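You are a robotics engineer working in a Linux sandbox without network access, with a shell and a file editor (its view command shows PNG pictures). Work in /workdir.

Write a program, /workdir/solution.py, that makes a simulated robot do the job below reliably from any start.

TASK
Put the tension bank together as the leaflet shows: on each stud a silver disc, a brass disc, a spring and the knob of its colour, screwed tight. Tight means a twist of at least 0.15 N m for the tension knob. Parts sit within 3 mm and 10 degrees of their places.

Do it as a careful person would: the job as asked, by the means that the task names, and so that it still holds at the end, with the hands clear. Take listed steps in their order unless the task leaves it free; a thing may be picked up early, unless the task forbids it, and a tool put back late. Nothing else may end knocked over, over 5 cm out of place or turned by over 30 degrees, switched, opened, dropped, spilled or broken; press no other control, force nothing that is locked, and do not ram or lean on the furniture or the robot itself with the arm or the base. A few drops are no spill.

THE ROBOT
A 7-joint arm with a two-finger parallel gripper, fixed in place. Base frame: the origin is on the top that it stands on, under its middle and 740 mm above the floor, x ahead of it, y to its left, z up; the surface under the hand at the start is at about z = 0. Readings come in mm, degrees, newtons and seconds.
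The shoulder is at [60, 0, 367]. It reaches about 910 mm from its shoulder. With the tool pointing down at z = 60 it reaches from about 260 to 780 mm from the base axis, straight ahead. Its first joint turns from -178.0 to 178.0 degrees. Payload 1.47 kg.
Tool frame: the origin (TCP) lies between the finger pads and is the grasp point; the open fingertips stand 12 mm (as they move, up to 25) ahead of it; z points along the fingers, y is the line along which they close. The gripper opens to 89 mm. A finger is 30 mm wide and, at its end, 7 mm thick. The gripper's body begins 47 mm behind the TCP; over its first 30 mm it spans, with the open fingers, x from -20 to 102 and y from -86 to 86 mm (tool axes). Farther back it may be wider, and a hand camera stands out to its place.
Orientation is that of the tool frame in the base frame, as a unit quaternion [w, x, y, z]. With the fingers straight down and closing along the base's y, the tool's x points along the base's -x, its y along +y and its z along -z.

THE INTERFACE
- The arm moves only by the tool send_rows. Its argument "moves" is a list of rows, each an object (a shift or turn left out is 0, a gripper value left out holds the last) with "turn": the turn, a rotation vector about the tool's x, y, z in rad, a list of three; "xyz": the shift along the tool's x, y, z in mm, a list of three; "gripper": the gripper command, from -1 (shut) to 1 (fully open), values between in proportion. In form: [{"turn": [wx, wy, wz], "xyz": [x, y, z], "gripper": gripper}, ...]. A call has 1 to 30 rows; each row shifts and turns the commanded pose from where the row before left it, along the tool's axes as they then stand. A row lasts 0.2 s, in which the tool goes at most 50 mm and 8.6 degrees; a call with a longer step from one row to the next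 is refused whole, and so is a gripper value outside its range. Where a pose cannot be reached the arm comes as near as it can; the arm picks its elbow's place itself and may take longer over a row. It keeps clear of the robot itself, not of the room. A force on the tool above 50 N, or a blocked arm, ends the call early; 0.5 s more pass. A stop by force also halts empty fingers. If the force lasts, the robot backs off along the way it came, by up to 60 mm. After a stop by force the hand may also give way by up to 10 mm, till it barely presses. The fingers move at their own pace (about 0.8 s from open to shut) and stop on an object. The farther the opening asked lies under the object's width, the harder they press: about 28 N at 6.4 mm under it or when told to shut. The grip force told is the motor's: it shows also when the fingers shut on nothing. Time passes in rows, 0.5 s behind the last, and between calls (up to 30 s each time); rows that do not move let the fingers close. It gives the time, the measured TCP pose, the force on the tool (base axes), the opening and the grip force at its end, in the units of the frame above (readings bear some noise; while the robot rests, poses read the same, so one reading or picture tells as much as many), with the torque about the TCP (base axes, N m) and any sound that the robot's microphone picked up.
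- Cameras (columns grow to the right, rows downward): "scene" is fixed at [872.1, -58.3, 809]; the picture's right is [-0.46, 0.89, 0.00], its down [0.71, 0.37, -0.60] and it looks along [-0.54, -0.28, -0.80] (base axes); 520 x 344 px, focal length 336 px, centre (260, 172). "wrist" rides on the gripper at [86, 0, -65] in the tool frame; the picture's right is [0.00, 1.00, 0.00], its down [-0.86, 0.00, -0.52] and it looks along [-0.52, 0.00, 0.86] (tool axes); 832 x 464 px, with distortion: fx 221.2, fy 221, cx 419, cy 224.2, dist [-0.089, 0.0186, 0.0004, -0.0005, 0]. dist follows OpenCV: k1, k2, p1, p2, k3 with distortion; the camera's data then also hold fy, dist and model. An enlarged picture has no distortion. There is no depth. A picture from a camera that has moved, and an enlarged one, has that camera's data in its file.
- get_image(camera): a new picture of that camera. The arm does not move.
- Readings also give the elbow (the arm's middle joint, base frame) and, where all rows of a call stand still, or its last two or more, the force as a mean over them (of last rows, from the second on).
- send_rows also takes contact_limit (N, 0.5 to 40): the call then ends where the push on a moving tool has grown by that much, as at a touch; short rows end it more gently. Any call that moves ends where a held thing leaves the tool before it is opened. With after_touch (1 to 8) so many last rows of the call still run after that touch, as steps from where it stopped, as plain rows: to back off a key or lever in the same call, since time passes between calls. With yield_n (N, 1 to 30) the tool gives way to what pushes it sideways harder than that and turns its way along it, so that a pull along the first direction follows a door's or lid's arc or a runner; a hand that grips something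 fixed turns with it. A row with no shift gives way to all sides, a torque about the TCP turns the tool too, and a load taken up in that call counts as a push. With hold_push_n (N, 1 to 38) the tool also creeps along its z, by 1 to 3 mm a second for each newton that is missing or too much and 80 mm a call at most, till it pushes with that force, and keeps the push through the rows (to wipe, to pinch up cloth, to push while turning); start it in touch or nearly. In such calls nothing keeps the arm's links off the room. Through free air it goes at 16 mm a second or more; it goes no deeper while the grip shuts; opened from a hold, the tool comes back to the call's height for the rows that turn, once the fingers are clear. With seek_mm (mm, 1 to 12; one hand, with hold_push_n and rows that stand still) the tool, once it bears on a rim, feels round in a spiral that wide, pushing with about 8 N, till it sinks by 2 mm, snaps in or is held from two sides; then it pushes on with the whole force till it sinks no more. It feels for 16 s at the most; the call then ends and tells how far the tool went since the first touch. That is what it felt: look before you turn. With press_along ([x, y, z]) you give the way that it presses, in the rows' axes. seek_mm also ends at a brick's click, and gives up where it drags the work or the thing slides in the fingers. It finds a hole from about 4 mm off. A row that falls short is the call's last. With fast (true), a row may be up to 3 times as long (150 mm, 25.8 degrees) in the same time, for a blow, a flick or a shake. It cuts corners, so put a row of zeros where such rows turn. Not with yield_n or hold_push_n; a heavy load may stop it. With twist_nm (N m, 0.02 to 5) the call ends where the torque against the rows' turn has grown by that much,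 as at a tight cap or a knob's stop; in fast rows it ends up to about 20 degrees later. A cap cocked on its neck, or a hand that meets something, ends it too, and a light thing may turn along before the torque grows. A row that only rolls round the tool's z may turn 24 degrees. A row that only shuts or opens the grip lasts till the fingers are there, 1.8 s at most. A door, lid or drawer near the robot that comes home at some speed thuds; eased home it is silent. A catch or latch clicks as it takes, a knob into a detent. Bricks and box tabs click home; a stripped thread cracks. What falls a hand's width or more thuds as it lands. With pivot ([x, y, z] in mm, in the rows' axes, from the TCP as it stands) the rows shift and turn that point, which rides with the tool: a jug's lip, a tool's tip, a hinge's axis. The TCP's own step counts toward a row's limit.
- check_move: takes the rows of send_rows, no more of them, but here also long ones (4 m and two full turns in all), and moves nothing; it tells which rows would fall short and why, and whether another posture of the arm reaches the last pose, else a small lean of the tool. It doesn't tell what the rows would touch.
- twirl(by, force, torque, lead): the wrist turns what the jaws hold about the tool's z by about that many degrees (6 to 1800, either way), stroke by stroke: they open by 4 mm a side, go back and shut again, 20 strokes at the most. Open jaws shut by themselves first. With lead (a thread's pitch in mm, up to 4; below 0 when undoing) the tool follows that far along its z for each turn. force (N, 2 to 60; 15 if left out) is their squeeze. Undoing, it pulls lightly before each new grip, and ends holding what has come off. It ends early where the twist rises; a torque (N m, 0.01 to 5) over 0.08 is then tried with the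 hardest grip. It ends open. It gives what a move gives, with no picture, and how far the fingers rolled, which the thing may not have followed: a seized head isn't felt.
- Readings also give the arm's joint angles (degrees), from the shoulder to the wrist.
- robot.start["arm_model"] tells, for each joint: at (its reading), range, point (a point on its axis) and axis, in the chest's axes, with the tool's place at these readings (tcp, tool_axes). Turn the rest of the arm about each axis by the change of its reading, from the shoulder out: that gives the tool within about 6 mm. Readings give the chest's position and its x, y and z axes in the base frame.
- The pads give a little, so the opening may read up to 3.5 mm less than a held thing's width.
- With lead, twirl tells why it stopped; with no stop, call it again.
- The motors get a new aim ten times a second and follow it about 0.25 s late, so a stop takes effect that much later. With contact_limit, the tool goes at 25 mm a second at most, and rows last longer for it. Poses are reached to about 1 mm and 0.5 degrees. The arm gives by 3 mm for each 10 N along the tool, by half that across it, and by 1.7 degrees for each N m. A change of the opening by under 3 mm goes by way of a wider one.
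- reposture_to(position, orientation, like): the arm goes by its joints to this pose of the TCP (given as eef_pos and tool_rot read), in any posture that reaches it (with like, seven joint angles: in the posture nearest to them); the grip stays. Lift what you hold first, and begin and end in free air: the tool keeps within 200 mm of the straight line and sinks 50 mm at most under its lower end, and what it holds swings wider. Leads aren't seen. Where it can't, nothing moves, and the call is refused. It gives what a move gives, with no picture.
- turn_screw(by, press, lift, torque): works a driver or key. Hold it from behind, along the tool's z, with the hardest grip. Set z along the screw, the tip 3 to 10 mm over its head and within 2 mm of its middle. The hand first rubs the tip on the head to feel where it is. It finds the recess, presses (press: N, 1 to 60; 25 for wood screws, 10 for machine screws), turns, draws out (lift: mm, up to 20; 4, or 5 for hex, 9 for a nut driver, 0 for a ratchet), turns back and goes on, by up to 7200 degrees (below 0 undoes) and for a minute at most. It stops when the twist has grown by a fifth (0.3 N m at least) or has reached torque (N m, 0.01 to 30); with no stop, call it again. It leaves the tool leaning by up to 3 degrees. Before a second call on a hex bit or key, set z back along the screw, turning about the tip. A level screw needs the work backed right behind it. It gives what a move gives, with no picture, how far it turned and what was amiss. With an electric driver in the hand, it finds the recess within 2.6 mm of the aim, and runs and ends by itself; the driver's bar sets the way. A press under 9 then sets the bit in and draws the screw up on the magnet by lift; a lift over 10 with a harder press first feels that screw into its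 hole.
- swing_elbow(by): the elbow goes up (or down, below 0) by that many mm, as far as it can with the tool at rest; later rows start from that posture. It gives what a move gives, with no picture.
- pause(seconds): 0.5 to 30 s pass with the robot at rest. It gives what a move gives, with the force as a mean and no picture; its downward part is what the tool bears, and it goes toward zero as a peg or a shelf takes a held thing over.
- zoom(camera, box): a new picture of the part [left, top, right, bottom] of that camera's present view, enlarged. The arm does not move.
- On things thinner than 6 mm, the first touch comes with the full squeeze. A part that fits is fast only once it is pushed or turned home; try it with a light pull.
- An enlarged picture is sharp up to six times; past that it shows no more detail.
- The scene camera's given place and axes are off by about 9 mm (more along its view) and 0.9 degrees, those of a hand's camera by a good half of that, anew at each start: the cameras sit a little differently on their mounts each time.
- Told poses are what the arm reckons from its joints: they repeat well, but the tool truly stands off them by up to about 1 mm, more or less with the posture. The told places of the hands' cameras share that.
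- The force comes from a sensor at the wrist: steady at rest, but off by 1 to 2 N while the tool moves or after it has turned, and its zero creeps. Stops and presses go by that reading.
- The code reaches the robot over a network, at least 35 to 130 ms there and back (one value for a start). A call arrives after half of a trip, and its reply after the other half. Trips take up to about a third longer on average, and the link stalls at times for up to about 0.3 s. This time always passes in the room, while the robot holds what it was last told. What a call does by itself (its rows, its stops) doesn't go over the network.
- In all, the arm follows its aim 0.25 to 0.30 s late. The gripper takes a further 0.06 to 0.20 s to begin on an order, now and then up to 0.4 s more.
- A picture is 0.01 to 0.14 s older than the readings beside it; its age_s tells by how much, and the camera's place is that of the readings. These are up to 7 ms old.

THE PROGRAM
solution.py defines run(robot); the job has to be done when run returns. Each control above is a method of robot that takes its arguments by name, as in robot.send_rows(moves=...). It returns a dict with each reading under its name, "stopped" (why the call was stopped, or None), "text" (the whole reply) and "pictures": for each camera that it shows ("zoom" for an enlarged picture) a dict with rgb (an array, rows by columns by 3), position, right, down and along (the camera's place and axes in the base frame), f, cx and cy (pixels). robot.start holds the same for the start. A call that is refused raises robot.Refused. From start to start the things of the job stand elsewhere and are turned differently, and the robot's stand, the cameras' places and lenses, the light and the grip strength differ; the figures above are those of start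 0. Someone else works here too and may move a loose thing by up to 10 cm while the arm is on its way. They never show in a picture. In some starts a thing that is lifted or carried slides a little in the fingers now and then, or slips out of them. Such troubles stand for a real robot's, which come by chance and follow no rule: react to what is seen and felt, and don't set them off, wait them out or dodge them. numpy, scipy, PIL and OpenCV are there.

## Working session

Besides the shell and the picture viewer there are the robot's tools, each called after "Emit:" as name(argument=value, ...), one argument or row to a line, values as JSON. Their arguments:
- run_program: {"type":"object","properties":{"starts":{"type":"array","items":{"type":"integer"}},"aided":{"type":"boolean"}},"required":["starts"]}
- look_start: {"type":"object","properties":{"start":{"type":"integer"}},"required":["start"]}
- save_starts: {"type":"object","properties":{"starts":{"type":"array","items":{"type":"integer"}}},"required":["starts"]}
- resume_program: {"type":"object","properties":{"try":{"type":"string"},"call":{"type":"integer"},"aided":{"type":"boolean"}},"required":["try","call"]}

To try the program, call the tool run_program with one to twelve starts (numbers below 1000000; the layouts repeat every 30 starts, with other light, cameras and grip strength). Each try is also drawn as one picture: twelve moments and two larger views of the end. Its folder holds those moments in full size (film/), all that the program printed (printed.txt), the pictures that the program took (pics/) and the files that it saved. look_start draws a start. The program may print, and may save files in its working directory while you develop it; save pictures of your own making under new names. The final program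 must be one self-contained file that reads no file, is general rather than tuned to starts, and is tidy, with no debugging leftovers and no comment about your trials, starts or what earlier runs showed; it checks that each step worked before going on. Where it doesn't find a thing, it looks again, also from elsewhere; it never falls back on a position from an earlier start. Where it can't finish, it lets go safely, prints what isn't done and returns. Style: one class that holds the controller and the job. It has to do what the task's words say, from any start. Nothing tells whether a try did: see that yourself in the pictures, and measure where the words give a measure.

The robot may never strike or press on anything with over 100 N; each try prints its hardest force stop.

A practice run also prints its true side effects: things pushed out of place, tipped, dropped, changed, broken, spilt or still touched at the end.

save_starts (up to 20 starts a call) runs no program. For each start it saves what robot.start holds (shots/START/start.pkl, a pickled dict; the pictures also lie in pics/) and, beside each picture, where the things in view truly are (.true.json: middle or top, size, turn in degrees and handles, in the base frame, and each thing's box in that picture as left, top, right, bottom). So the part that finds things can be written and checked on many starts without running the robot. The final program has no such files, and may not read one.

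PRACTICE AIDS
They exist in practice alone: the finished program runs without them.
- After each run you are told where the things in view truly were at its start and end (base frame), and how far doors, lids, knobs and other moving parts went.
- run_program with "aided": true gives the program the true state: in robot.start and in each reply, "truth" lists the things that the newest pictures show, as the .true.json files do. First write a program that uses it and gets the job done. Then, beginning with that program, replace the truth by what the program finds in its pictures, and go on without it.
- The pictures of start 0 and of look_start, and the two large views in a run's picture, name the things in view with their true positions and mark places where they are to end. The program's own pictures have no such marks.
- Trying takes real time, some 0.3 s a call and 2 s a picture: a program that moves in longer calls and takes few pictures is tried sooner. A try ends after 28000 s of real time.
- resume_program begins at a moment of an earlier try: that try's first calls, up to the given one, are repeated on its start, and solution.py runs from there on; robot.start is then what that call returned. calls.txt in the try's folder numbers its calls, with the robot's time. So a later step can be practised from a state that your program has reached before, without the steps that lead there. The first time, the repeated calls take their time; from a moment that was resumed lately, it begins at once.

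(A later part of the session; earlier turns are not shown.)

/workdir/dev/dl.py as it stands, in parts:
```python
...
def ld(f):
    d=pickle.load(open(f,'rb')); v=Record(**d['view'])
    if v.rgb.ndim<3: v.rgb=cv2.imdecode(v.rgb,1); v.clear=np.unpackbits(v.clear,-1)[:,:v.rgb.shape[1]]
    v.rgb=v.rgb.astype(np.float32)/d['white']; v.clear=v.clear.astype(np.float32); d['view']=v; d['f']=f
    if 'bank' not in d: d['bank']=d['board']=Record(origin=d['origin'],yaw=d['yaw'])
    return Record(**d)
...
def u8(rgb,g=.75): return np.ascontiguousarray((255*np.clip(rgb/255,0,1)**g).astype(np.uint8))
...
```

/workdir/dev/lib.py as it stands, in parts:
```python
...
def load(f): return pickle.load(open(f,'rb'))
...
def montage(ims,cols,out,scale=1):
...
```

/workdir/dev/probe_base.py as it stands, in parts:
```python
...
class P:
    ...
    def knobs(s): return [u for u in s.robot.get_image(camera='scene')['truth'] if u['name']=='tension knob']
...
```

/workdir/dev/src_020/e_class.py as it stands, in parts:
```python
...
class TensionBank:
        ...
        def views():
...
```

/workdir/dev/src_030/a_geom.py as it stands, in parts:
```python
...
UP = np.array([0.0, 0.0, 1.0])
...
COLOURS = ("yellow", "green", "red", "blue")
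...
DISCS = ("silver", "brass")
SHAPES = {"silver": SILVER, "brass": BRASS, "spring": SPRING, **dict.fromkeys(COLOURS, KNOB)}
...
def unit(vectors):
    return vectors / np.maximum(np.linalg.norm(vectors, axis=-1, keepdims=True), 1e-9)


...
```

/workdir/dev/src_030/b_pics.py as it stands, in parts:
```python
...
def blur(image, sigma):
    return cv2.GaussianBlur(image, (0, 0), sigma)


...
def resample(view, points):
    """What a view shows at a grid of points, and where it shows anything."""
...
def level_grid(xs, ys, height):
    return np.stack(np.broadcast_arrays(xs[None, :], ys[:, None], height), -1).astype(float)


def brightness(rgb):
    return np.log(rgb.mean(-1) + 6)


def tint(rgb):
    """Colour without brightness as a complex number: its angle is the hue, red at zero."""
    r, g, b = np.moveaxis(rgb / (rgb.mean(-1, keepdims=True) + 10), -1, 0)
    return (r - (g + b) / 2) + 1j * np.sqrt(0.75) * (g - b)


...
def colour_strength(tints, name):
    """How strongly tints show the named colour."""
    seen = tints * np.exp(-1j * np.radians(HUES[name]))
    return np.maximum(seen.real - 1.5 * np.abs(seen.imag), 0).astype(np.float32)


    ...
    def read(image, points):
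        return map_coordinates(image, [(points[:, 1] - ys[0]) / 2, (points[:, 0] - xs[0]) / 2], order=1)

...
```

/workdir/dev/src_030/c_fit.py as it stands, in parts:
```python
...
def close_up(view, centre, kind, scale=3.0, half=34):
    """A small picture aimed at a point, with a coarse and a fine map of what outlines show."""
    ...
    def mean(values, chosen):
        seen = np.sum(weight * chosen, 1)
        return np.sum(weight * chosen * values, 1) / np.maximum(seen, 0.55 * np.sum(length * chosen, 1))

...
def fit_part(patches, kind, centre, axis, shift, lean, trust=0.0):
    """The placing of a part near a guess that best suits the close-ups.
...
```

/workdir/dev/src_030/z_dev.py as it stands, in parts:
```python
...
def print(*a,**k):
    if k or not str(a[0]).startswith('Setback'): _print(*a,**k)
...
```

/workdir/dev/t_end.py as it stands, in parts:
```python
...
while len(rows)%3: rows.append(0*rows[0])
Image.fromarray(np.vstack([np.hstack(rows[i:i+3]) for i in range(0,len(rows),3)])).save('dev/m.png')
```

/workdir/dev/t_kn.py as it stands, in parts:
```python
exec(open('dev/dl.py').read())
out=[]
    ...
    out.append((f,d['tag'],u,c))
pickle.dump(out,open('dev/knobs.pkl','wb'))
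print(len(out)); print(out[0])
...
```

```bash
cd /workdir; for r in 028_start132:104 030_start1012:083 030_start1090:083; do echo == $r; grep -A70 "pic $((10#${r#*:})) " runs/${r%:*}/log.txt | grep -v "^  #" | cut -c1-220 | head -30; done; cat > dev/t_kn2.py <<'E'
exec(open('dev/dl.py').read())
K=pickle.load(open('dev/knobs.pkl','rb'))
ims=[];seen=set()
for f,tag,u,c in K:
    t=u.get('tilt') or 0
    key=(f.split('/')[1],tuple(u['centre']),tag)
    if t>8 and key not in seen:
        seen.add(key); d=ld(f); im=u8(close_up(d.view,np.array(u['centre']),'red',5,22).rgb); cv2.putText(im,'%s %d'%(tag,t),(2,14),0,.5,(255,0,255)); ims.append(im)
montage(ims,8,'dev/m.png'); print(len(ims))
E
python3 dev/t_kn2.py
```

```text
== 028_start132:104
 pic 104 examine [374 288 113 43 5]
A yellow [417.2 332.1 16.0] ax[0.00 0.00 1.00] s0.75 TRUE tension knob d[-0.2 -0.1 0.0] tilt 180
GRASP yellow [417.2 332.1 16.0] ax[0.00 0.00 1.00] s0.75 [419.7 334.4 36.1 43.0 5.0] 46 True TRUE tension knob d[-0.2 -0.1 0.0] tilt 180
 pic 105 pick [420 334 74 43 5]
GRASP yellow [419.1 333.5 16.0] ax[0.00 0.00 1.00] s0.75 [421.6 335.8 36.1 43.0 5.0] 46 False TRUE tension knob d[-2.1 -1.5 0.0] tilt 180
 pic 106 thread_on [337 356 134 52 5]
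HOLD yellow [-5.2 -0.0 19.9] ax[0.09 0.00 -1.00] s0.00 -> yellow [-8.5 0.1 23.8] ax[0.08 -0.01 -1.00] s0.00 [0.42 0.31 0.32 0.27 0.37 0.43 0.32 0.31 0.29 0.37 0.42 0.34 0.29 0.31 0.34] TRUE tension knob d[1.1 0.5 4.7] ti
SHIFT False [] [0.00 0.00 0.00] total [-0.2 -0.3 0.0] 0.00
 pic 107 refind_bank [289 326 152 55 -10]
 pic 108 refind_bank [289 326 152 55 -10]
SHIFT True [0, 1, 2] [0.30 -0.47 0.00] total [0.1 -0.8 0.0] 0.00
 pic 109 thread_on [340 358 138 52 4]
HOLD yellow [-8.5 0.1 23.8] ax[0.08 -0.01 -1.00] s0.00 -> yellow [-8.9 0.2 22.6] ax[0.08 -0.01 -1.00] s0.00 [0.48 0.29 0.28 0.30 0.33 0.46 0.29 0.26 0.28 0.35 0.43 0.30 0.32 0.29 0.35] TRUE tension knob d[0.5 1.1 4.5] ti
SHIFT False [] [0.00 0.00 0.00] total [0.1 -0.8 0.0] 0.00
HOLE yellow 1 [0.00 0.00]
 pic 110 foot_on_stud [339 357 136 52 4]
SITS yellow -4.0 views 1 [0.45 0.45]
MOUNT green 1
 pic 111 examine [206 326 113 67 5]
A green [226.8 383.5 16.0] ax[0.00 0.00 1.00] s0.56 TRUE tension knob d[0.2 0.5 0.0] tilt 0
GRASP green [226.8 383.5 16.0] ax[0.00 0.00 1.00] s0.56 [226.2 382.0 35.7 66.5 5.0] 46 True TRUE tension knob d[0.2 0.5 0.0] tilt 0
 pic 112 pick [226 382 74 67 5]
GRASP green [227.2 383.6 16.0] ax[0.00 0.00 1.00] s0.56 [226.6 382.2 35.7 66.5 5.0] 46 False TRUE tension knob d[-0.2 0.4 0.0] tilt 0
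 pic 113 thread_on [334 285 133 46 5]
HOLD green [-0.1 -0.0 19.8] ax[0.09 0.00 -1.00] s0.00 -> green [-0.9 0.2 19.4] ax[0.08 0.01 -1.00] s0.00 [0.58 0.38 0.39 0.20 0.25 0.55 0.37 0.38 0.20 0.26 0.06 0.36 0.36 0.19 0.28] TRUE tension knob d[1.0 1.2 1.3] tilt 
SHIFT True [1] [-0.19 0.30 0.00] total [-0.1 -0.5 0.0] 0.00
HOLE green 2 [-0.75 -0.75]
 pic 114 foot_on_stud [334 287 132 46 5]
SITS green 5.7 views 1 [0.58 0.61]
MOUNT red 2
== 030_start1012:083
 pic 83 examine [552 -79 120 -10 5]
A yellow [610.5 -91.9 16.0] ax[0.00 0.00 1.00] s0.70 TRUE tension knob d[0.5 0.9 0.0] tilt 180
GRASP yellow [610.5 -91.9 16.0] ax[0.00 0.00 1.00] s0.70 [610.5 -91.9 35.8 -34.5 0.0] 46 True TRUE tension knob d[0.5 0.9 0.0] tilt 180
 pic 84 pick [611 -92 74 -34 0]
GRASP yellow [612.7 -93.1 16.0] ax[0.00 0.00 1.00] s0.70 [612.7 -93.1 35.8 -34.5 0.0] 46 False TRUE tension knob d[-1.7 2.1 0.0] tilt 180
 pic 85 thread_on [412 63 133 10 -0]
HOLD yellow [-0.0 0.0 19.8] ax[-0.00 -0.00 -1.00] s0.00 -> yellow [-2.6 0.0 22.8] ax[0.01 0.00 -1.00] s0.00 [0.40 0.24 0.29 0.27 0.37 0.40 0.26 0.25 0.32 0.34 0.37 0.29 0.21 0.29 0.35] TRUE tension knob d[0.3 0.0 3.6] ti
SHIFT True [0, 1, 2] [-1.09 -1.60 0.00] total [-1.3 -1.4 0.0] 0.00
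HOLE yellow 1 [0.00 0.00]
 pic 86 foot_on_stud [414 61 136 10 -0]
SITS yellow -3.0 views 1 [0.40 0.40]
MOUNT green 1
 pic 87 examine [561 -156 120 -18 5]
A green [616.8 -177.3 16.0] ax[0.00 0.00 1.00] s0.64 TRUE tension knob d[0.2 1.3 0.0] tilt 0
GRASP green [616.8 -177.3 16.0] ax[0.00 0.00 1.00] s0.64 [615.3 -176.9 35.7 -17.6 5.0] 46 True TRUE tension knob d[0.2 1.3 0.0] tilt 0
 pic 88 pick [615 -177 74 -18 5]
GRASP green [616.8 -176.6 16.0] ax[0.00 0.00 1.00] s0.64 [616.8 -176.6 35.8 17.4 0.0] 46 True TRUE tension knob d[0.2 0.6 0.0] tilt 0
 pic 89 pick [617 -177 74 17 0]
GRASP green [617.2 -176.7 16.0] ax[0.00 0.00 1.00] s0.64 [617.2 -176.7 35.8 17.4 0.0] 46 False TRUE tension knob d[-0.2 0.7 0.0] tilt 0
 pic 90 thread_on [456 15 133 2 -0]
HOLD green [0.6 -0.0 19.7] ax[0.00 -0.00 -1.00] s0.00 -> green [0.0 0.2 19.2] ax[0.00 -0.04 -1.00] s0.00 [0.59 0.42 0.39 0.18 0.24 0.55 0.40 0.37 0.19 0.26 0.06 0.39 0.36 0.18 0.27] TRUE tension knob d[0.9 -0.8 0.3] tilt
SHIFT True [1, 2] [0.17 2.02 0.00] total [-1.1 0.6 0.0] 0.00
HOLE green 1 [0.00 0.00]
 pic 91 foot_on_stud [457 17 132 2 -0]
SITS green 5.3 views 1 [0.55 0.58]
MOUNT red 2
 pic 92 examine [579 -286 119 -29 5]
A red [630.1 -317.1 16.0] ax[0.00 0.00 1.00] s0.78 TRUE tension knob d[-1.1 -0.9 0.0] tilt 0
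GRASP red [630.1 -317.1 16.0] ax[0.00 0.00 1.00] s0.78 [628.8 -316.4 35.7 -29.2 5.0] 46 True TRUE tension knob d[-1.1 -0.9 0.0] tilt 0
 pic 93 pick [629 -316 74 -29 5]
== 030_start1090:083
 pic 83 examine [466 -139 121 -19 5]
 pic 84 examine [511 -158 132 41 -20]
 pic 85 examine [519 -137 130 -94 -10]
 pic 86 examine [433 -127 96 -19 25]
A yellow [514.4 -159.8 13.6] ax[-0.52 0.38 0.77] s0.63 TRUE tension knob d[-1.4 1.8 4.4] tilt 149
GRASP yellow [514.4 -159.8 13.6] ax[-0.52 0.38 0.77] s0.63 [508.0 -153.7 34.6 -44.4 35.0] 46 True TRUE tension knob d[-1.4 1.8 4.4] tilt 149
 pic 87 pick [508 -154 73 -44 35]
GRASP yellow [512.6 -158.5 17.7] ax[0.39 -0.28 -0.88] s0.63 [511.5 -156.8 39.1 130.7 5.0] 38 True TRUE tension knob d[0.4 0.5 0.3] tilt 149
 pic 88 pick [511 -157 77 131 5]
GRASP yellow [513.8 -159.7 16.1] ax[-0.37 0.32 0.87] s0.63 [510.0 -156.1 37.8 -44.4 35.0] 46 True TRUE tension knob d[-0.8 1.7 1.9] tilt 149
 pic 89 pick [510 -156 76 -44 35]
GRASP yellow [512.8 -158.4 17.4] ax[0.40 -0.27 -0.87] s0.63 [509.7 -154.3 38.0 130.7 5.0] 38 True TRUE tension knob d[0.2 0.4 0.6] tilt 149
 pic 90 pick [510 -154 76 131 5]
GRASP yellow [513.9 -159.7 15.6] ax[-0.36 0.34 0.87] s0.63 [508.5 -154.3 35.5 -44.4 35.0] 46 True TRUE tension knob d[-0.9 1.7 2.4] tilt 149
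 pic 91 thread_on [559 83 135 10 6]
HOLD yellow [-5.2 0.0 21.5] ax[0.10 0.00 -1.00] s0.00 -> yellow [-4.1 0.1 27.4] ax[-0.65 0.05 -0.76] s0.00 [0.35 0.23 0.29 0.25 0.37 0.35 0.21 0.31 0.26 0.38 0.36 0.26 0.34 0.28 0.39] TRUE tension knob d[-1.1 0.5 6.0] ti
SHIFT True [0] [-0.04 -0.11 0.00] total [-0.3 -0.2 0.0] 0.00
SETDOWN yellow [-4.1 0.1 27.4] ax[-0.65 0.05 -0.76] s0.00
SEARCH yellow [530 268 18]
 pic 92 scan [477 241 198 30 10]
FOUND 1 yellow [528.4 267.6 18.8] ax[-0.07 -0.06 1.00] s0.73
MOUNT yellow 0
 pic 93 examine [481 244 129 30 5]
A yellow [527.7 266.3 16.0] ax[0.00 0.00 1.00] s0.73 TRUE tension knob d[0.3 1.7 0.0] tilt 180
GRASP yellow [527.7 266.3 16.0] ax[0.00 0.00 1.00] s0.73 [526.4 265.5 35.7 29.7 5.0] 46 True TRUE tension knob d[0.3 1.7 0.0] tilt 180
 pic 94 pick [526 266 74 30 5]
GRASP yellow [529.8 267.3 16.0] ax[0.00 0.00 1.00] s0.73 [528.5 266.5 35.7 29.7 5.0] 46 False TRUE tension knob d[-1.8 0.7 0.0] tilt 180
45
```

View /workdir/dev/m.png

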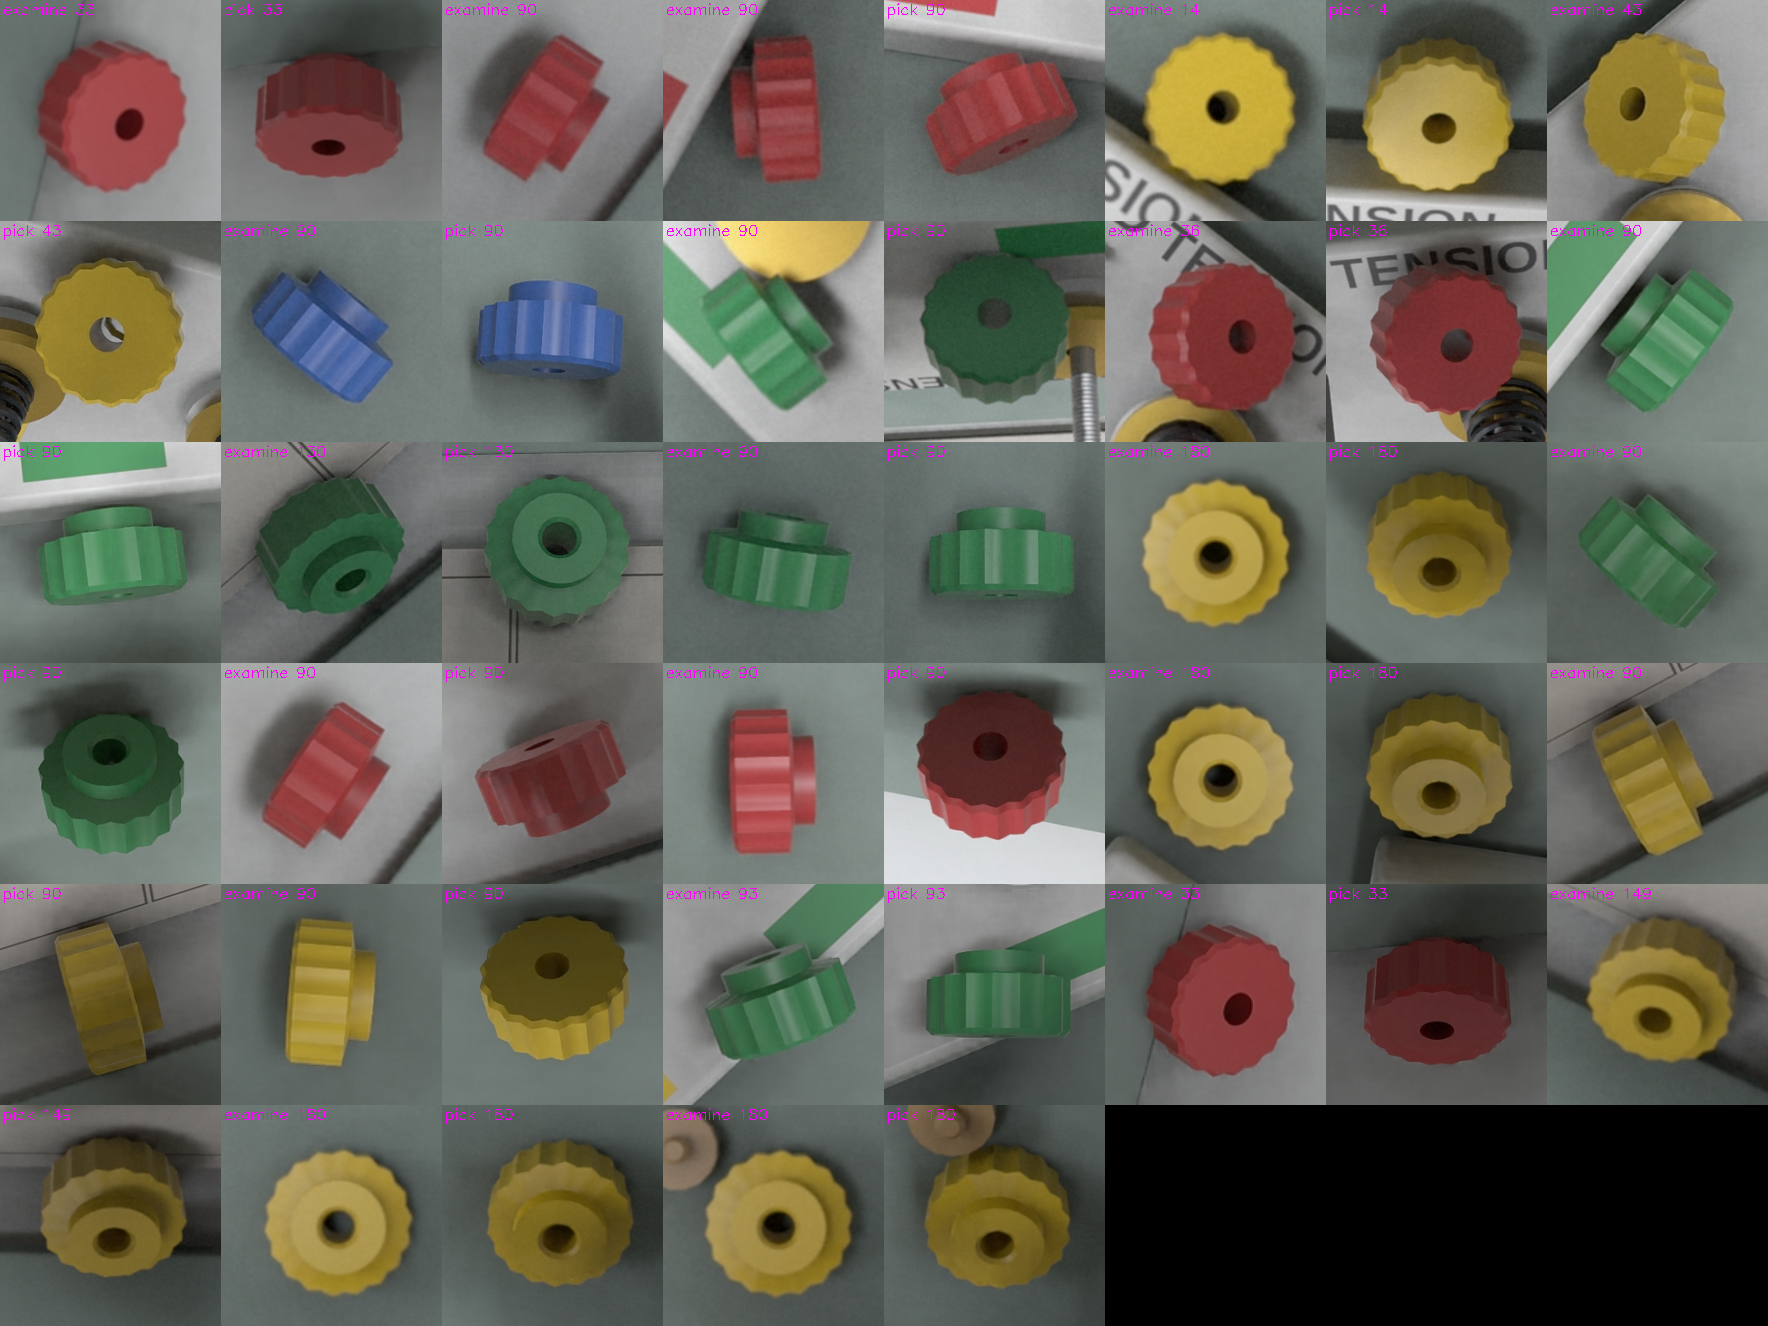

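```bash
cd /workdir; python3 - <<'E'
import glob,re,numpy as np
from collections import Counter
C=Counter()
for f in sorted(glob.glob('runs/0[23]*/log.txt')):
    L=open(f).read().split('\n'); last=None
    for i,l in enumerate(L):
        m=re.match(r'GRASP (\w+) \[(.*?)\] ax\[(.*?)\].*TRUE (.*) d\[(.*?)\] tilt (\S+)',l)
        if m: last=(m,l)
        if l.startswith(('HOLE','SETDOWN')) and last:
            m,ll=last; last=None
            t=0 if m[6]=='None' else float(m[6]); az=float(m[3].split()[2]); e=np.degrees(np.arccos(np.clip(az,-1,1)))
            k=m[1] if m[1] in('silver','brass','spring') else 'knob'
            bad=abs(e-t)>30
            C[k,'up' if t<45 else 'down' if t>135 else 'side','BAD' if bad else 'ok',l[:4]]+=1
            if bad: print(f,l[:20],ll[:60],ll[-60:])
for k in sorted(C): print(k,C[k])
E
```

```text
runs/028_start132/log.txt HOLE yellow 1 [0.00  GRASP yellow [419.1 333.5 16.0] ax[0.00 0.00 1.00] s0.75 [42 .0 5.0] 46 False TRUE tension knob d[-2.1 -1.5 0.0] tilt 180
runs/028_start90/log.txt SETDOWN brass [-8.2  GRASP brass [214.6 -312.9 19.7] ax[-0.70 0.01 0.71] s0.57 [2 ] 50 False TRUE upper tension disc d[-0.6 -1.1 1.3] tilt 136
runs/030_start1012/log.txt HOLE yellow 1 [0.00  GRASP yellow [612.7 -93.1 16.0] ax[0.00 0.00 1.00] s0.70 [61 4.5 0.0] 46 False TRUE tension knob d[-1.7 2.1 0.0] tilt 180
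runs/030_start1060/log.txt HOLE brass 1 [0.00 0 GRASP brass [451.6 -158.2 10.5] ax[0.00 0.00 1.00] s0.71 [45 .0] 50 False TRUE upper tension disc d[0.4 0.2 0.5] tilt 180
runs/030_start1090/log.txt SETDOWN yellow [-4.1 GRASP yellow [513.9 -159.7 15.6] ax[-0.36 0.34 0.87] s0.63 [ 4.4 35.0] 46 True TRUE tension knob d[-0.9 1.7 2.4] tilt 149
runs/030_start1090/log.txt HOLE yellow 1 [0.00  GRASP yellow [529.8 267.3 16.0] ax[0.00 0.00 1.00] s0.73 [52 9.7 5.0] 46 False TRUE tension knob d[-1.8 0.7 0.0] tilt 180
runs/030_start1090/log.txt HOLE yellow 1 [0.00  GRASP yellow [630.9 114.9 16.0] ax[0.00 0.00 1.00] s0.69 [62 6.3 0.0] 46 False TRUE tension knob d[-0.9 0.1 0.0] tilt 180
('brass', 'down', 'BAD', 'HOLE') 1
('brass', 'down', 'BAD', 'SETD') 1
('brass', 'down', 'ok', 'SETD') 96
('brass', 'side', 'ok', 'HOLE') 1
('brass', 'up', 'ok', 'HOLE') 122
('knob', 'down', 'BAD', 'HOLE') 4
('knob', 'down', 'BAD', 'SETD') 1
('knob', 'side', 'ok', 'HOLE') 3
('knob', 'side', 'ok', 'SETD') 8
('knob', 'up', 'ok', 'HOLE') 104
('knob', 'up', 'ok', 'SETD') 41
('silver', 'down', 'ok', 'SETD') 10
('silver', 'up', 'ok', 'HOLE') 137
('spring', 'down', 'ok', 'SETD') 4
('spring', 'side', 'ok', 'HOLE') 1
('spring', 'side', 'ok', 'SETD') 18
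('spring', 'up', 'ok', 'HOLE') 107
('spring', 'up', 'ok', 'SETD') 14
```

```bash
cd /workdir; grep -n -B14 -A8 "GRASP brass \[451.6 -158.2" runs/030_start1060/log.txt | grep -v "  #" | cut -c1-230; grep -v "^  #" runs/030_start1060/log.txt | grep -n "MOUNT brass\|^A brass\|SETBACK\|CHAOS\|SITS brass" | cut -c1-200
```

```text
361-SETBACK <run_path>.Setback: the fingers did not close across a brass disc
363-MOUNT brass 3
366- pic 57 examine [397 -134 114 -22 5]
367-A brass [451.7 -157.3 10.5] ax[0.00 0.00 1.00] s0.71 TRUE upper tension disc d[0.3 -0.7 0.5] tilt 180
371-GRASP brass [451.7 -157.3 10.5] ax[0.00 0.00 1.00] s0.71 [451.7 -157.3 34.1 -91.9 0.0] 50 True TRUE upper tension disc d[0.3 -0.7 0.5] tilt 180
372- pic 58 pick [452 -157 72 -92 0]
373:GRASP brass [451.6 -158.2 10.5] ax[0.00 0.00 1.00] s0.71 [451.6 -158.2 34.1 -91.9 0.0] 50 False TRUE upper tension disc d[0.4 0.2 0.5] tilt 180
380- pic 59 thread_on [419 -54 131 -39 -0]
381-HOLD brass [-0.4 0.0 23.0] ax[0.00 0.00 -1.00] s0.00 -> brass [-0.4 0.2 23.7] ax[-0.03 -0.00 -1.00] s0.00 [0.61 0.39 0.44 0.27 0.23 0.59 0.40 0.43 0.25 0.20 0.56 0.40 0.42 0.12 0.08] TRUE upper tension disc d[-0.7 -0.2 0.8] ti
84:MOUNT brass 0
86:A brass [364.5 -229.5 18.5] ax[0.00 0.00 1.00] s0.65 TRUE upper tension disc d[-0.5 -0.5 0.5] tilt 0
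95:SITS brass -0.4 views 1 [0.59 0.59]
96:MOUNT brass 1
98:A brass [410.2 -183.6 18.5] ax[0.00 0.00 1.00] s0.65 TRUE upper tension disc d[-0.2 -0.4 0.5] tilt 0
107:SITS brass -0.1 views 1 [0.62 0.61]
108:MOUNT brass 2
110:A brass [318.1 -183.8 18.5] ax[0.00 0.00 1.00] s0.64 TRUE upper tension disc d[-0.1 -0.2 0.5] tilt 0
119:SITS brass -0.2 views 1 [0.62 0.62]
120:MOUNT brass 3
123:SETBACK <run_path>.Setback: what looked like a brass disc is a yellow knob
124:MOUNT brass 3
126:A brass [364.0 -137.6 18.5] ax[0.00 0.00 1.00] s0.62 TRUE upper tension disc d[0.0 -0.4 0.5] tilt 0
130:CHAOS drop brass
131:SETBACK <run_path>.Setback: chaos
135:MOUNT brass 3
137:A brass [472.2 -102.7 10.5] ax[0.00 0.00 1.00] s0.73 TRUE upper tension disc d[-0.2 -0.3 0.5] tilt 180
140:SETBACK <run_path>.Setback: a brass disc has moved, or is hidden from over it
141:MOUNT brass 3
147:SETBACK <run_path>.Setback: a brass disc is not where it was
148:MOUNT brass 3
150:A brass [450.9 -156.2 10.5] ax[0.00 0.00 1.00] s0.71 TRUE upper tension disc d[0.1 0.2 0.5] tilt 180
154:SETBACK <run_path>.Setback: the fingers did not close across a brass disc
155:MOUNT brass 3
157:A brass [451.7 -157.3 10.5] ax[0.00 0.00 1.00] s0.71 TRUE upper tension disc d[0.3 -0.7 0.5] tilt 180
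166:SITS brass -2.4 views 1 [0.59 0.59]
197:CHAOS drop spring
198:SETBACK <run_path>.Setback: chaos
```

```bash
cd /workdir; cat > dev/t_sd.py <<'E'
exec(open('dev/dl.py').read())
out=[]
for f in sorted(glob.glob('runs/0[123]*/v*.pkl')):
    d=pickle.load(open(f,'rb'))
    if d['tag'] not in ('examine','pick','foot_on_stud','thread_on') or not d['truth']: continue
    c=d['centre']
    if d['tag']=='thread_on':
        at,ax=d['view']['tool']; c=at+ax@d['held']['centre']
    u=min(d['truth'],key=lambda u:np.linalg.norm(np.array(u['centre'])-c))
    if np.linalg.norm(np.array(u['centre'])-c)>10: continue
    if d['tag']=='foot_on_stud':
        us=[t for t in d['truth'] if np.linalg.norm((np.array(t['centre'])-c)[:2])<4 and t['name']!='tension bank']
        if not us: continue
        u=max(us,key=lambda t:t['centre'][2])
    out.append((f,d['tag'],u,c))
pickle.dump(out,open('dev/views.pkl','wb'))
from collections import Counter
for k,v in sorted(Counter((o[2]['name'],o[1],int(round((o[2].get('tilt') or 0)/90))) for o in out).items()): print(k,v)
ims=[]
for n in (53,54,55,56,57,58,59,60):
    d=ld('runs/030_start1060/v%03d.pkl'%n); ims.append(u8(d.view.rgb))
montage(ims,3,'dev/m.png',0.75)
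E
python3 dev/t_sd.py
```

```text
('cone spring', 'examine', 0) 271
('cone spring', 'examine', 1) 169
('cone spring', 'examine', 2) 9
('cone spring', 'foot_on_stud', 0) 205
('cone spring', 'pick', 0) 270
('cone spring', 'pick', 1) 71
('cone spring', 'pick', 2) 4
('cone spring', 'thread_on', 0) 216
('lower tension disc', 'examine', 0) 410
('lower tension disc', 'examine', 1) 12
('lower tension disc', 'examine', 2) 32
('lower tension disc', 'foot_on_stud', 0) 263
('lower tension disc', 'foot_on_stud', 2) 7
('lower tension disc', 'pick', 0) 359
('lower tension disc', 'pick', 1) 3
('lower tension disc', 'pick', 2) 48
('lower tension disc', 'thread_on', 0) 367
('lower tension disc', 'thread_on', 2) 5
('tension knob', 'examine', 0) 369
('tension knob', 'examine', 1) 41
('tension knob', 'examine', 2) 8
('tension knob', 'foot_on_stud', 0) 238
('tension knob', 'foot_on_stud', 2) 3
('tension knob', 'pick', 0) 288
('tension knob', 'pick', 1) 21
('tension knob', 'pick', 2) 8
('tension knob', 'thread_on', 0) 291
('tension knob', 'thread_on', 2) 6
('upper tension disc', 'examine', 0) 319
('upper tension disc', 'examine', 1) 46
('upper tension disc', 'examine', 2) 124
('upper tension disc', 'foot_on_stud', 0) 216
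('upper tension disc', 'foot_on_stud', 2) 3
('upper tension disc', 'pick', 0) 315
('upper tension disc', 'pick', 1) 1
('upper tension disc', 'pick', 2) 112
('upper tension disc', 'thread_on', 0) 293
('upper tension disc', 'thread_on', 2) 3
```

View /workdir/dev/m.png

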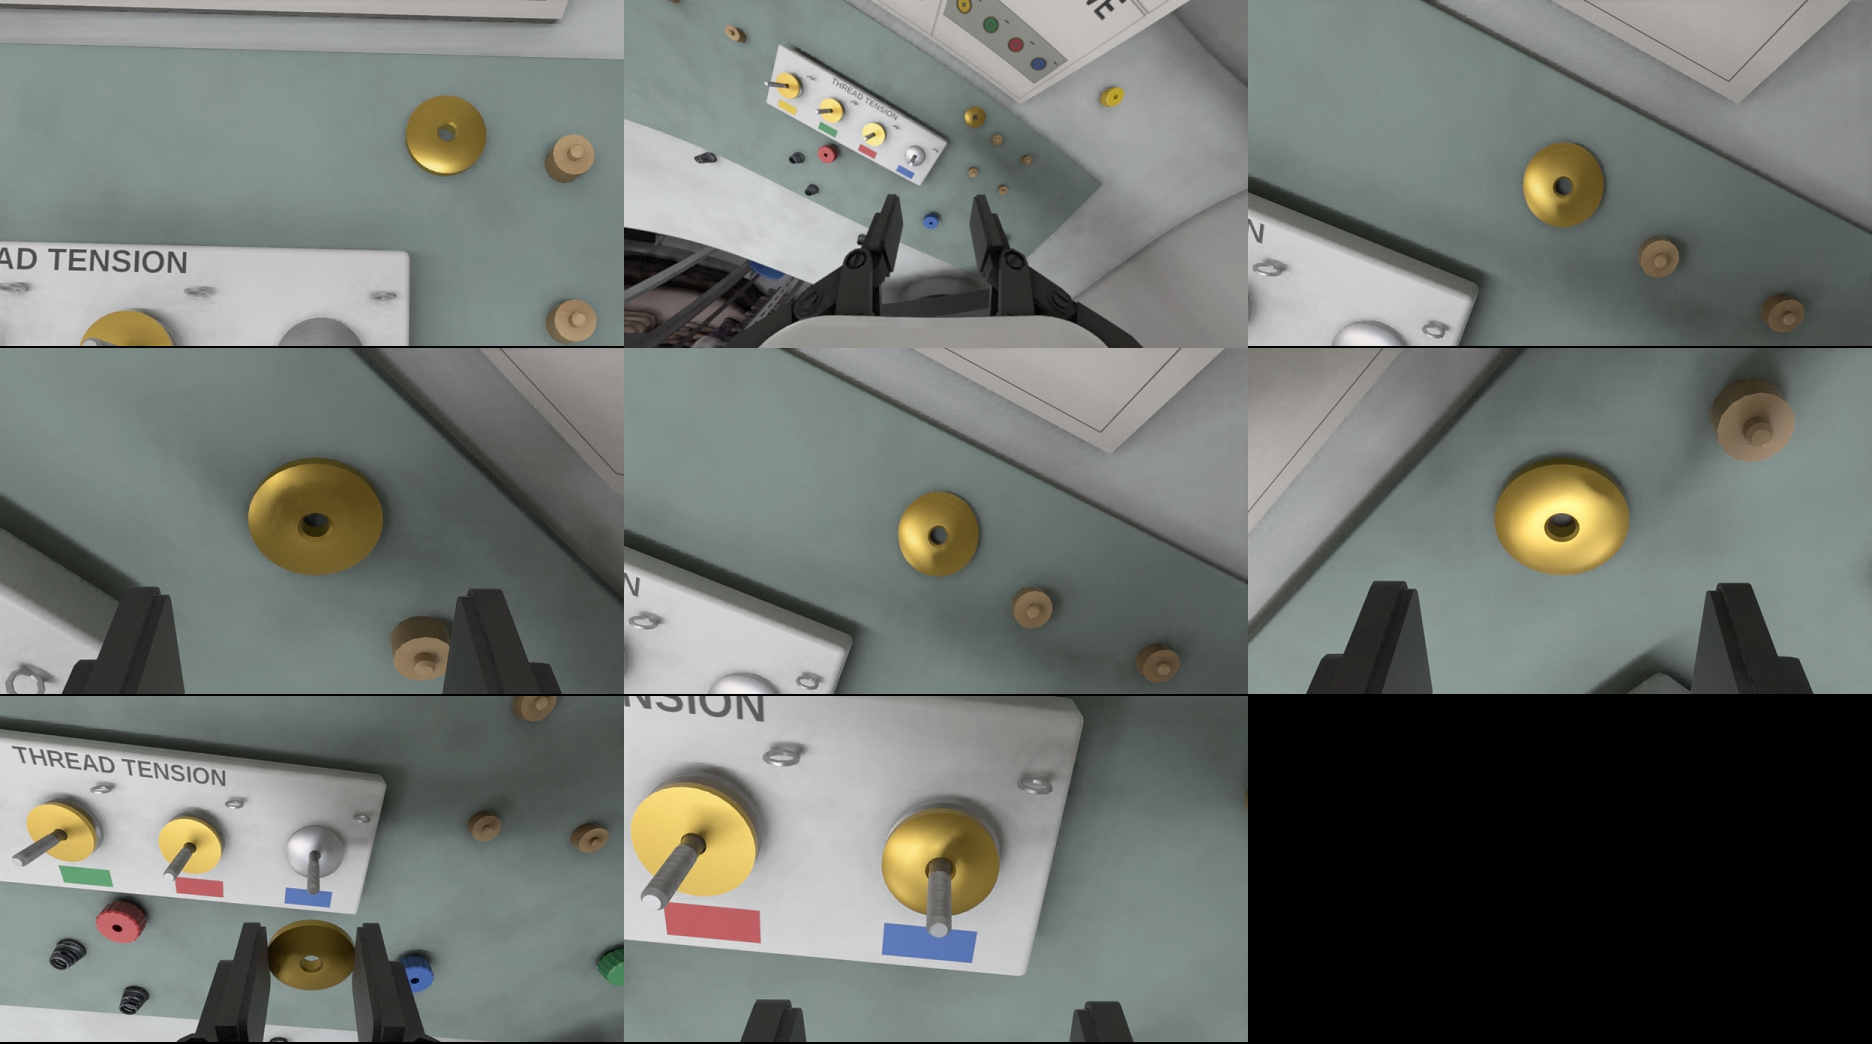

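```bash
cd /workdir; cat > dev/t_sd2.py <<'E'
exec(open('dev/dl.py').read())
import sys
V=pickle.load(open('dev/views.pkl','rb')); out=[]
half=int(sys.argv[1])
for f,tag,u,c in V[half::2]:
    t=u.get('tilt') or 0
    if 'spring' in u['name'] or tag=='thread_on' or 8<t<172: continue
    d=ld(f); c=np.array(u['centre'],float)
    if 'knob' in u['name']:
        tn=tint(close_up(d.view,c,'silver',1.,11).rgb); kind=max(COLOURS,key=lambda k:colour_strength(tn,k).mean())
    else: kind='silver' if 'lower' in u['name'] else 'brass'
    # as the program would: fit assuming upright
    p=fit_part([close_up(d.view,c,kind)],kind,c,UP,(1,1,0),0)
    h=SHAPES[kind].half
    g=level_grid(np.arange(-17,17.1,.5),np.arange(-17,17.1,.5),h-.5)+p.centre
    rgb,cl=resample(d.view,g)
    out.append(dict(f=f,tag=tag,kind=kind,t=t,rgb=rgb.astype(np.float16),cl=cl,c=p.centre,eye=d.view.origin,score=p.score))
pickle.dump(out,open('dev/face%d.pkl'%half,'wb')); print(len(out))
E
export OMP_NUM_THREADS=1; time (python3 dev/t_sd2.py 0 & python3 dev/t_sd2.py 1; wait)
```

```text
1450
1512
real	2m15.793s
user	4m18.799s
sys	0m1.920s
```

```bash
cd /workdir; cat > dev/t_sd3.py <<'E'
exec(open('dev/dl.py').read())
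F=sum((pickle.load(open('dev/face%d.pkl'%h,'rb')) for h in (0,1)),[])
st=np.arange(-17,17.1,.5); R=np.hypot(*np.meshgrid(st,st))
def cur(o):
    rgb=o['rgb'].astype(np.float32); face=np.abs(R-9.75)<3.25
    s=np.stack(np.gradient(blur(brightness(rgb),2),.5),-1)[face&o['cl']]
    if len(s)<100: return np.nan
    return np.median(np.linalg.norm(s-np.median(s,0),axis=1))
for kind in ('silver','brass'):
  for tag in ('examine','pick','foot_on_stud'):
    for t in (0,1):
        S=[o for o in F if o['kind']==kind and o['tag']==tag and (o['t']>90)==t]
        if S:
            v=np.array([cur(o) for o in S]); print(kind,tag,'down' if t else 'up',len(S),(np.nanpercentile(v,[0,1,5,25,50,75,95,99,100])*1000).round(1))
E
python3 dev/t_sd3.py
```

```text
silver examine up 345 [31.1 36.7 40.5 46.6 50.3 56.5 67.6 77.1 84.4]
silver examine down 31 [ 4.   4.   4.2  4.9  5.4  6.5  9.5 10.4 10.6]
silver pick up 327 [15.9 20.  23.9 33.4 44.5 55.  69.3 80.5 83.7]
silver pick down 45 [ 3.4  3.6  3.8  5.2  6.9  8.8 18.2 36.  47.9]
silver foot_on_stud up 262 [20.3 28.  37.9 54.4 61.9 68.6 76.9 83.3 86.4]
silver foot_on_stud down 7 [12.4 12.4 12.6 13.5 20.2 26.6 28.7 28.9 29. ]
brass examine up 308 [ 2.5  2.7  3.2  4.3  5.6  9.6 17.8 20.3 21.3]
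brass examine down 122 [ 35.   36.9  57.   77.8  84.9  89.3 101.2 102.5 103.6]
brass pick up 298 [ 2.6  3.9  5.4  8.3 12.4 19.6 35.  44.3 51.1]
brass pick down 110 [ 18.7  21.   23.9  57.2  59.4  61.6  73.5  74.9 104.2]
brass foot_on_stud up 211 [ 8.1  8.9  9.7 13.9 20.  25.6 36.7 46.9 75.1]
brass foot_on_stud down 3 [53.9 54.2 55.6 62.4 70.8 73.3 75.3 75.7 75.8]
```

```bash
cd /workdir; cat > dev/t_sd4.py <<'E'
exec(open('dev/dl.py').read())
F=sum((pickle.load(open('dev/face%d.pkl'%h,'rb')) for h in (0,1)),[])
st=np.arange(-17,17.1,.5); X,Y=np.meshgrid(st,st); R=np.hypot(X,Y)
def stat(o,r0,r1,q,sig,mask=True):
    rgb=o['rgb'].astype(np.float32); face=(R>r0)&(R<r1)&o['cl']
    if o['tag']=='foot_on_stud' and mask and o['kind'] in DISCS:
        a=unit((o['c']-o['eye'])[:2]); along=X*a[0]+Y*a[1]; ac=np.abs(X*a[1]-Y*a[0]); face&=~((along>0)&(ac<6.5))
    s=np.stack(np.gradient(blur(brightness(rgb),sig),.5),-1)[face]
    if len(s)<100: return np.nan
    return np.percentile(np.linalg.norm(s-np.median(s,0),axis=1),q)
def rep(kinds,*a):
  print('--',kinds,a)
  for tag in ('examine','pick','foot_on_stud'):
    r=[]
    for t in (0,1):
        S=[o for o in F if o['kind'] in kinds and o['tag']==tag and (o['t']>90)==t]
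        v=np.array([stat(o,*a) for o in S]); r.append((np.nanpercentile(v,[0,2,50,98,100])*1000).round(1))
    print('  %-13s'%tag,'up',r[0],'down',r[1])
for a in ((6.5,13,50,2),(6.5,13,75,2),(6.5,13,30,2),(6.5,13,50,1)):
    rep(('brass',),*a); rep(('silver',),*a)
for a in ((6,11,50,2),(6,11,80,2),(6,11,80,1),(6,11,90,1),(6.5,10.5,85,1)):
    rep(COLOURS,*a)
E
python3 dev/t_sd4.py
```

```text
-- ('brass',) (6.5, 13, 50, 2)
  examine       up [ 2.5  2.9  5.6 19.1 21.3] down [ 35.   48.8  84.9 101.8 103.6]
  pick          up [ 2.6  4.3 12.4 42.  51.1] down [ 18.7  21.4  59.4  73.8 104.2]
  foot_on_stud  up [ 5.9  6.7 16.6 37.2 80.6] down [54.  54.4 64.7 71.4 71.6]
-- ('silver',) (6.5, 13, 50, 2)
  examine       up [31.1 39.1 50.3 73.7 84.4] down [ 4.   4.1  5.4 10.3 10.6]
  pick          up [15.9 21.7 44.5 74.9 83.7] down [ 3.4  3.7  6.9 24.2 47.9]
  foot_on_stud  up [18.5 28.7 57.2 76.6 83.2] down [ 8.7  8.9 16.7 23.5 23.6]
-- ('brass',) (6.5, 13, 75, 2)
  examine       up [ 3.6  4.6  8.7 39.1 62.1] down [ 71.8  84.3 126.7 144.5 146.9]
  pick          up [  3.7   6.7  22.8  83.  131.1] down [ 33.5  37.2  87.4 122.3 135.5]
  foot_on_stud  up [ 16.8  21.3  32.8  84.1 126.2] down [ 88.1  88.6  99.6 108.2 108.6]
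-- ('silver',) (6.5, 13, 75, 2)
  examine       up [ 61.2  66.7  89.7 115.  127.9] down [ 6.   6.1  8.  49.4 55.3]
  pick          up [ 27.8  36.3  73.4 112.6 145. ] down [  5.    5.9  13.   76.7 102.7]
  foot_on_stud  up [ 28.5  55.4  90.5 112.2 136.5] down [22.1 22.9 37.6 51.5 52.1]
-- ('brass',) (6.5, 13, 30, 2)
  examine       up [ 1.8  2.   4.1 13.4 17.1] down [24.1 25.6 56.1 73.9 75.1]
  pick          up [ 1.7  2.9  8.4 32.3 37.8] down [11.8 13.9 41.6 55.7 84.1]
  foot_on_stud  up [ 3.5  4.1  9.7 27.5 60.8] down [35.4 35.5 39.7 42.1 42.2]
-- ('silver',) (6.5, 13, 30, 2)
  examine       up [15.3 22.  32.2 45.2 60.2] down [2.6 2.8 4.3 6.4 6.8]
  pick          up [ 9.9 14.4 28.6 55.1 63. ] down [ 1.9  2.2  4.4 14.  24.6]
  foot_on_stud  up [15.  18.4 38.  55.1 61.3] down [ 5.3  5.4  7.8 15.5 15.6]
-- ('brass',) (6.5, 13, 50, 1)
  examine       up [ 3.5  4.2  7.6 19.6 22.3] down [ 37.   48.7  89.7 105.  106.2]
  pick          up [ 3.4  6.5 16.1 42.6 49.9] down [ 23.2  25.2  62.4  78.6 106.3]
  foot_on_stud  up [ 8.   9.  18.1 38.9 79. ] down [56.6 57.  66.5 70.4 70.5]
-- ('silver',) (6.5, 13, 50, 1)
  examine       up [28.2 39.3 51.8 73.6 86.4] down [ 4.8  4.9  6.1 10.7 10.9]
  pick          up [17.4 24.3 46.8 76.3 84.8] down [ 4.3  4.3  7.6 26.8 56.4]
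  foot_on_stud  up [20.5 30.4 58.5 80.3 83.6] down [10.4 10.5 14.9 23.3 23.4]
-- ('yellow', 'green', 'red', 'blue') (6, 11, 50, 2)
  examine       up [ 1.6  2.1  3.8 10.  17.5] down [28.3 28.3 29.3 30.8 30.8]
  pick          up [ 3.3  4.2  7.6 25.6 30.7] down [26.5 27.1 37.4 58.7 59.9]
  foot_on_stud  up [ 3.7  4.1  7.3 25.2 35. ] down [32.9 33.3 42.1 56.2 56.8]
-- ('yellow', 'green', 'red', 'blue') (6, 11, 80, 2)
  examine       up [ 3.4  3.9  7.4 18.1 34.3] down [67.9 68.1 75.1 79.3 79.3]
  pick          up [ 5.9  7.2 13.3 40.7 61.9] down [ 82.5  83.3  97.8 116.2 117.3]
  foot_on_stud  up [ 6.3  7.  12.3 37.9 43.3] down [ 80.4  81.4 104.4 132.9 134.1]
-- ('yellow', 'green', 'red', 'blue') (6, 11, 80, 1)
  examine       up [ 3.2  4.1  8.2 20.5 36.6] down [ 96.6  97.2 118.4 133.9 134.1]
  pick          up [ 6.3  8.  17.2 40.5 65.7] down [107.2 108.3 127.  141.  141.7]
  foot_on_stud  up [ 7.2  8.  15.8 39.1 45.3] down [113.8 114.6 135.4 170.  171.5]
-- ('yellow', 'green', 'red', 'blue') (6, 11, 90, 1)
  examine       up [ 3.7  4.9  9.8 25.9 81.2] down [154.9 155.2 169.  210.4 212.5]
  pick          up [  7.7   9.7  21.6  53.2 120. ] down [153.8 154.4 175.7 207.7 208.9]
  foot_on_stud  up [ 8.7  9.5 19.4 49.8 62.6] down [151.4 152.3 174.7 230.9 233.2]
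-- ('yellow', 'green', 'red', 'blue') (6.5, 10.5, 85, 1)
  examine       up [ 3.4  4.4  8.8 23.4 57.3] down [141.8 142.  153.9 176.1 176.9]
  pick          up [ 6.7  8.5 18.9 46.1 83.9] down [135.  135.4 146.4 156.  156.3]
  foot_on_stud  up [ 7.5  8.5 17.1 45.3 51.1] down [126.3 127.3 150.4 180.1 181.4]
```

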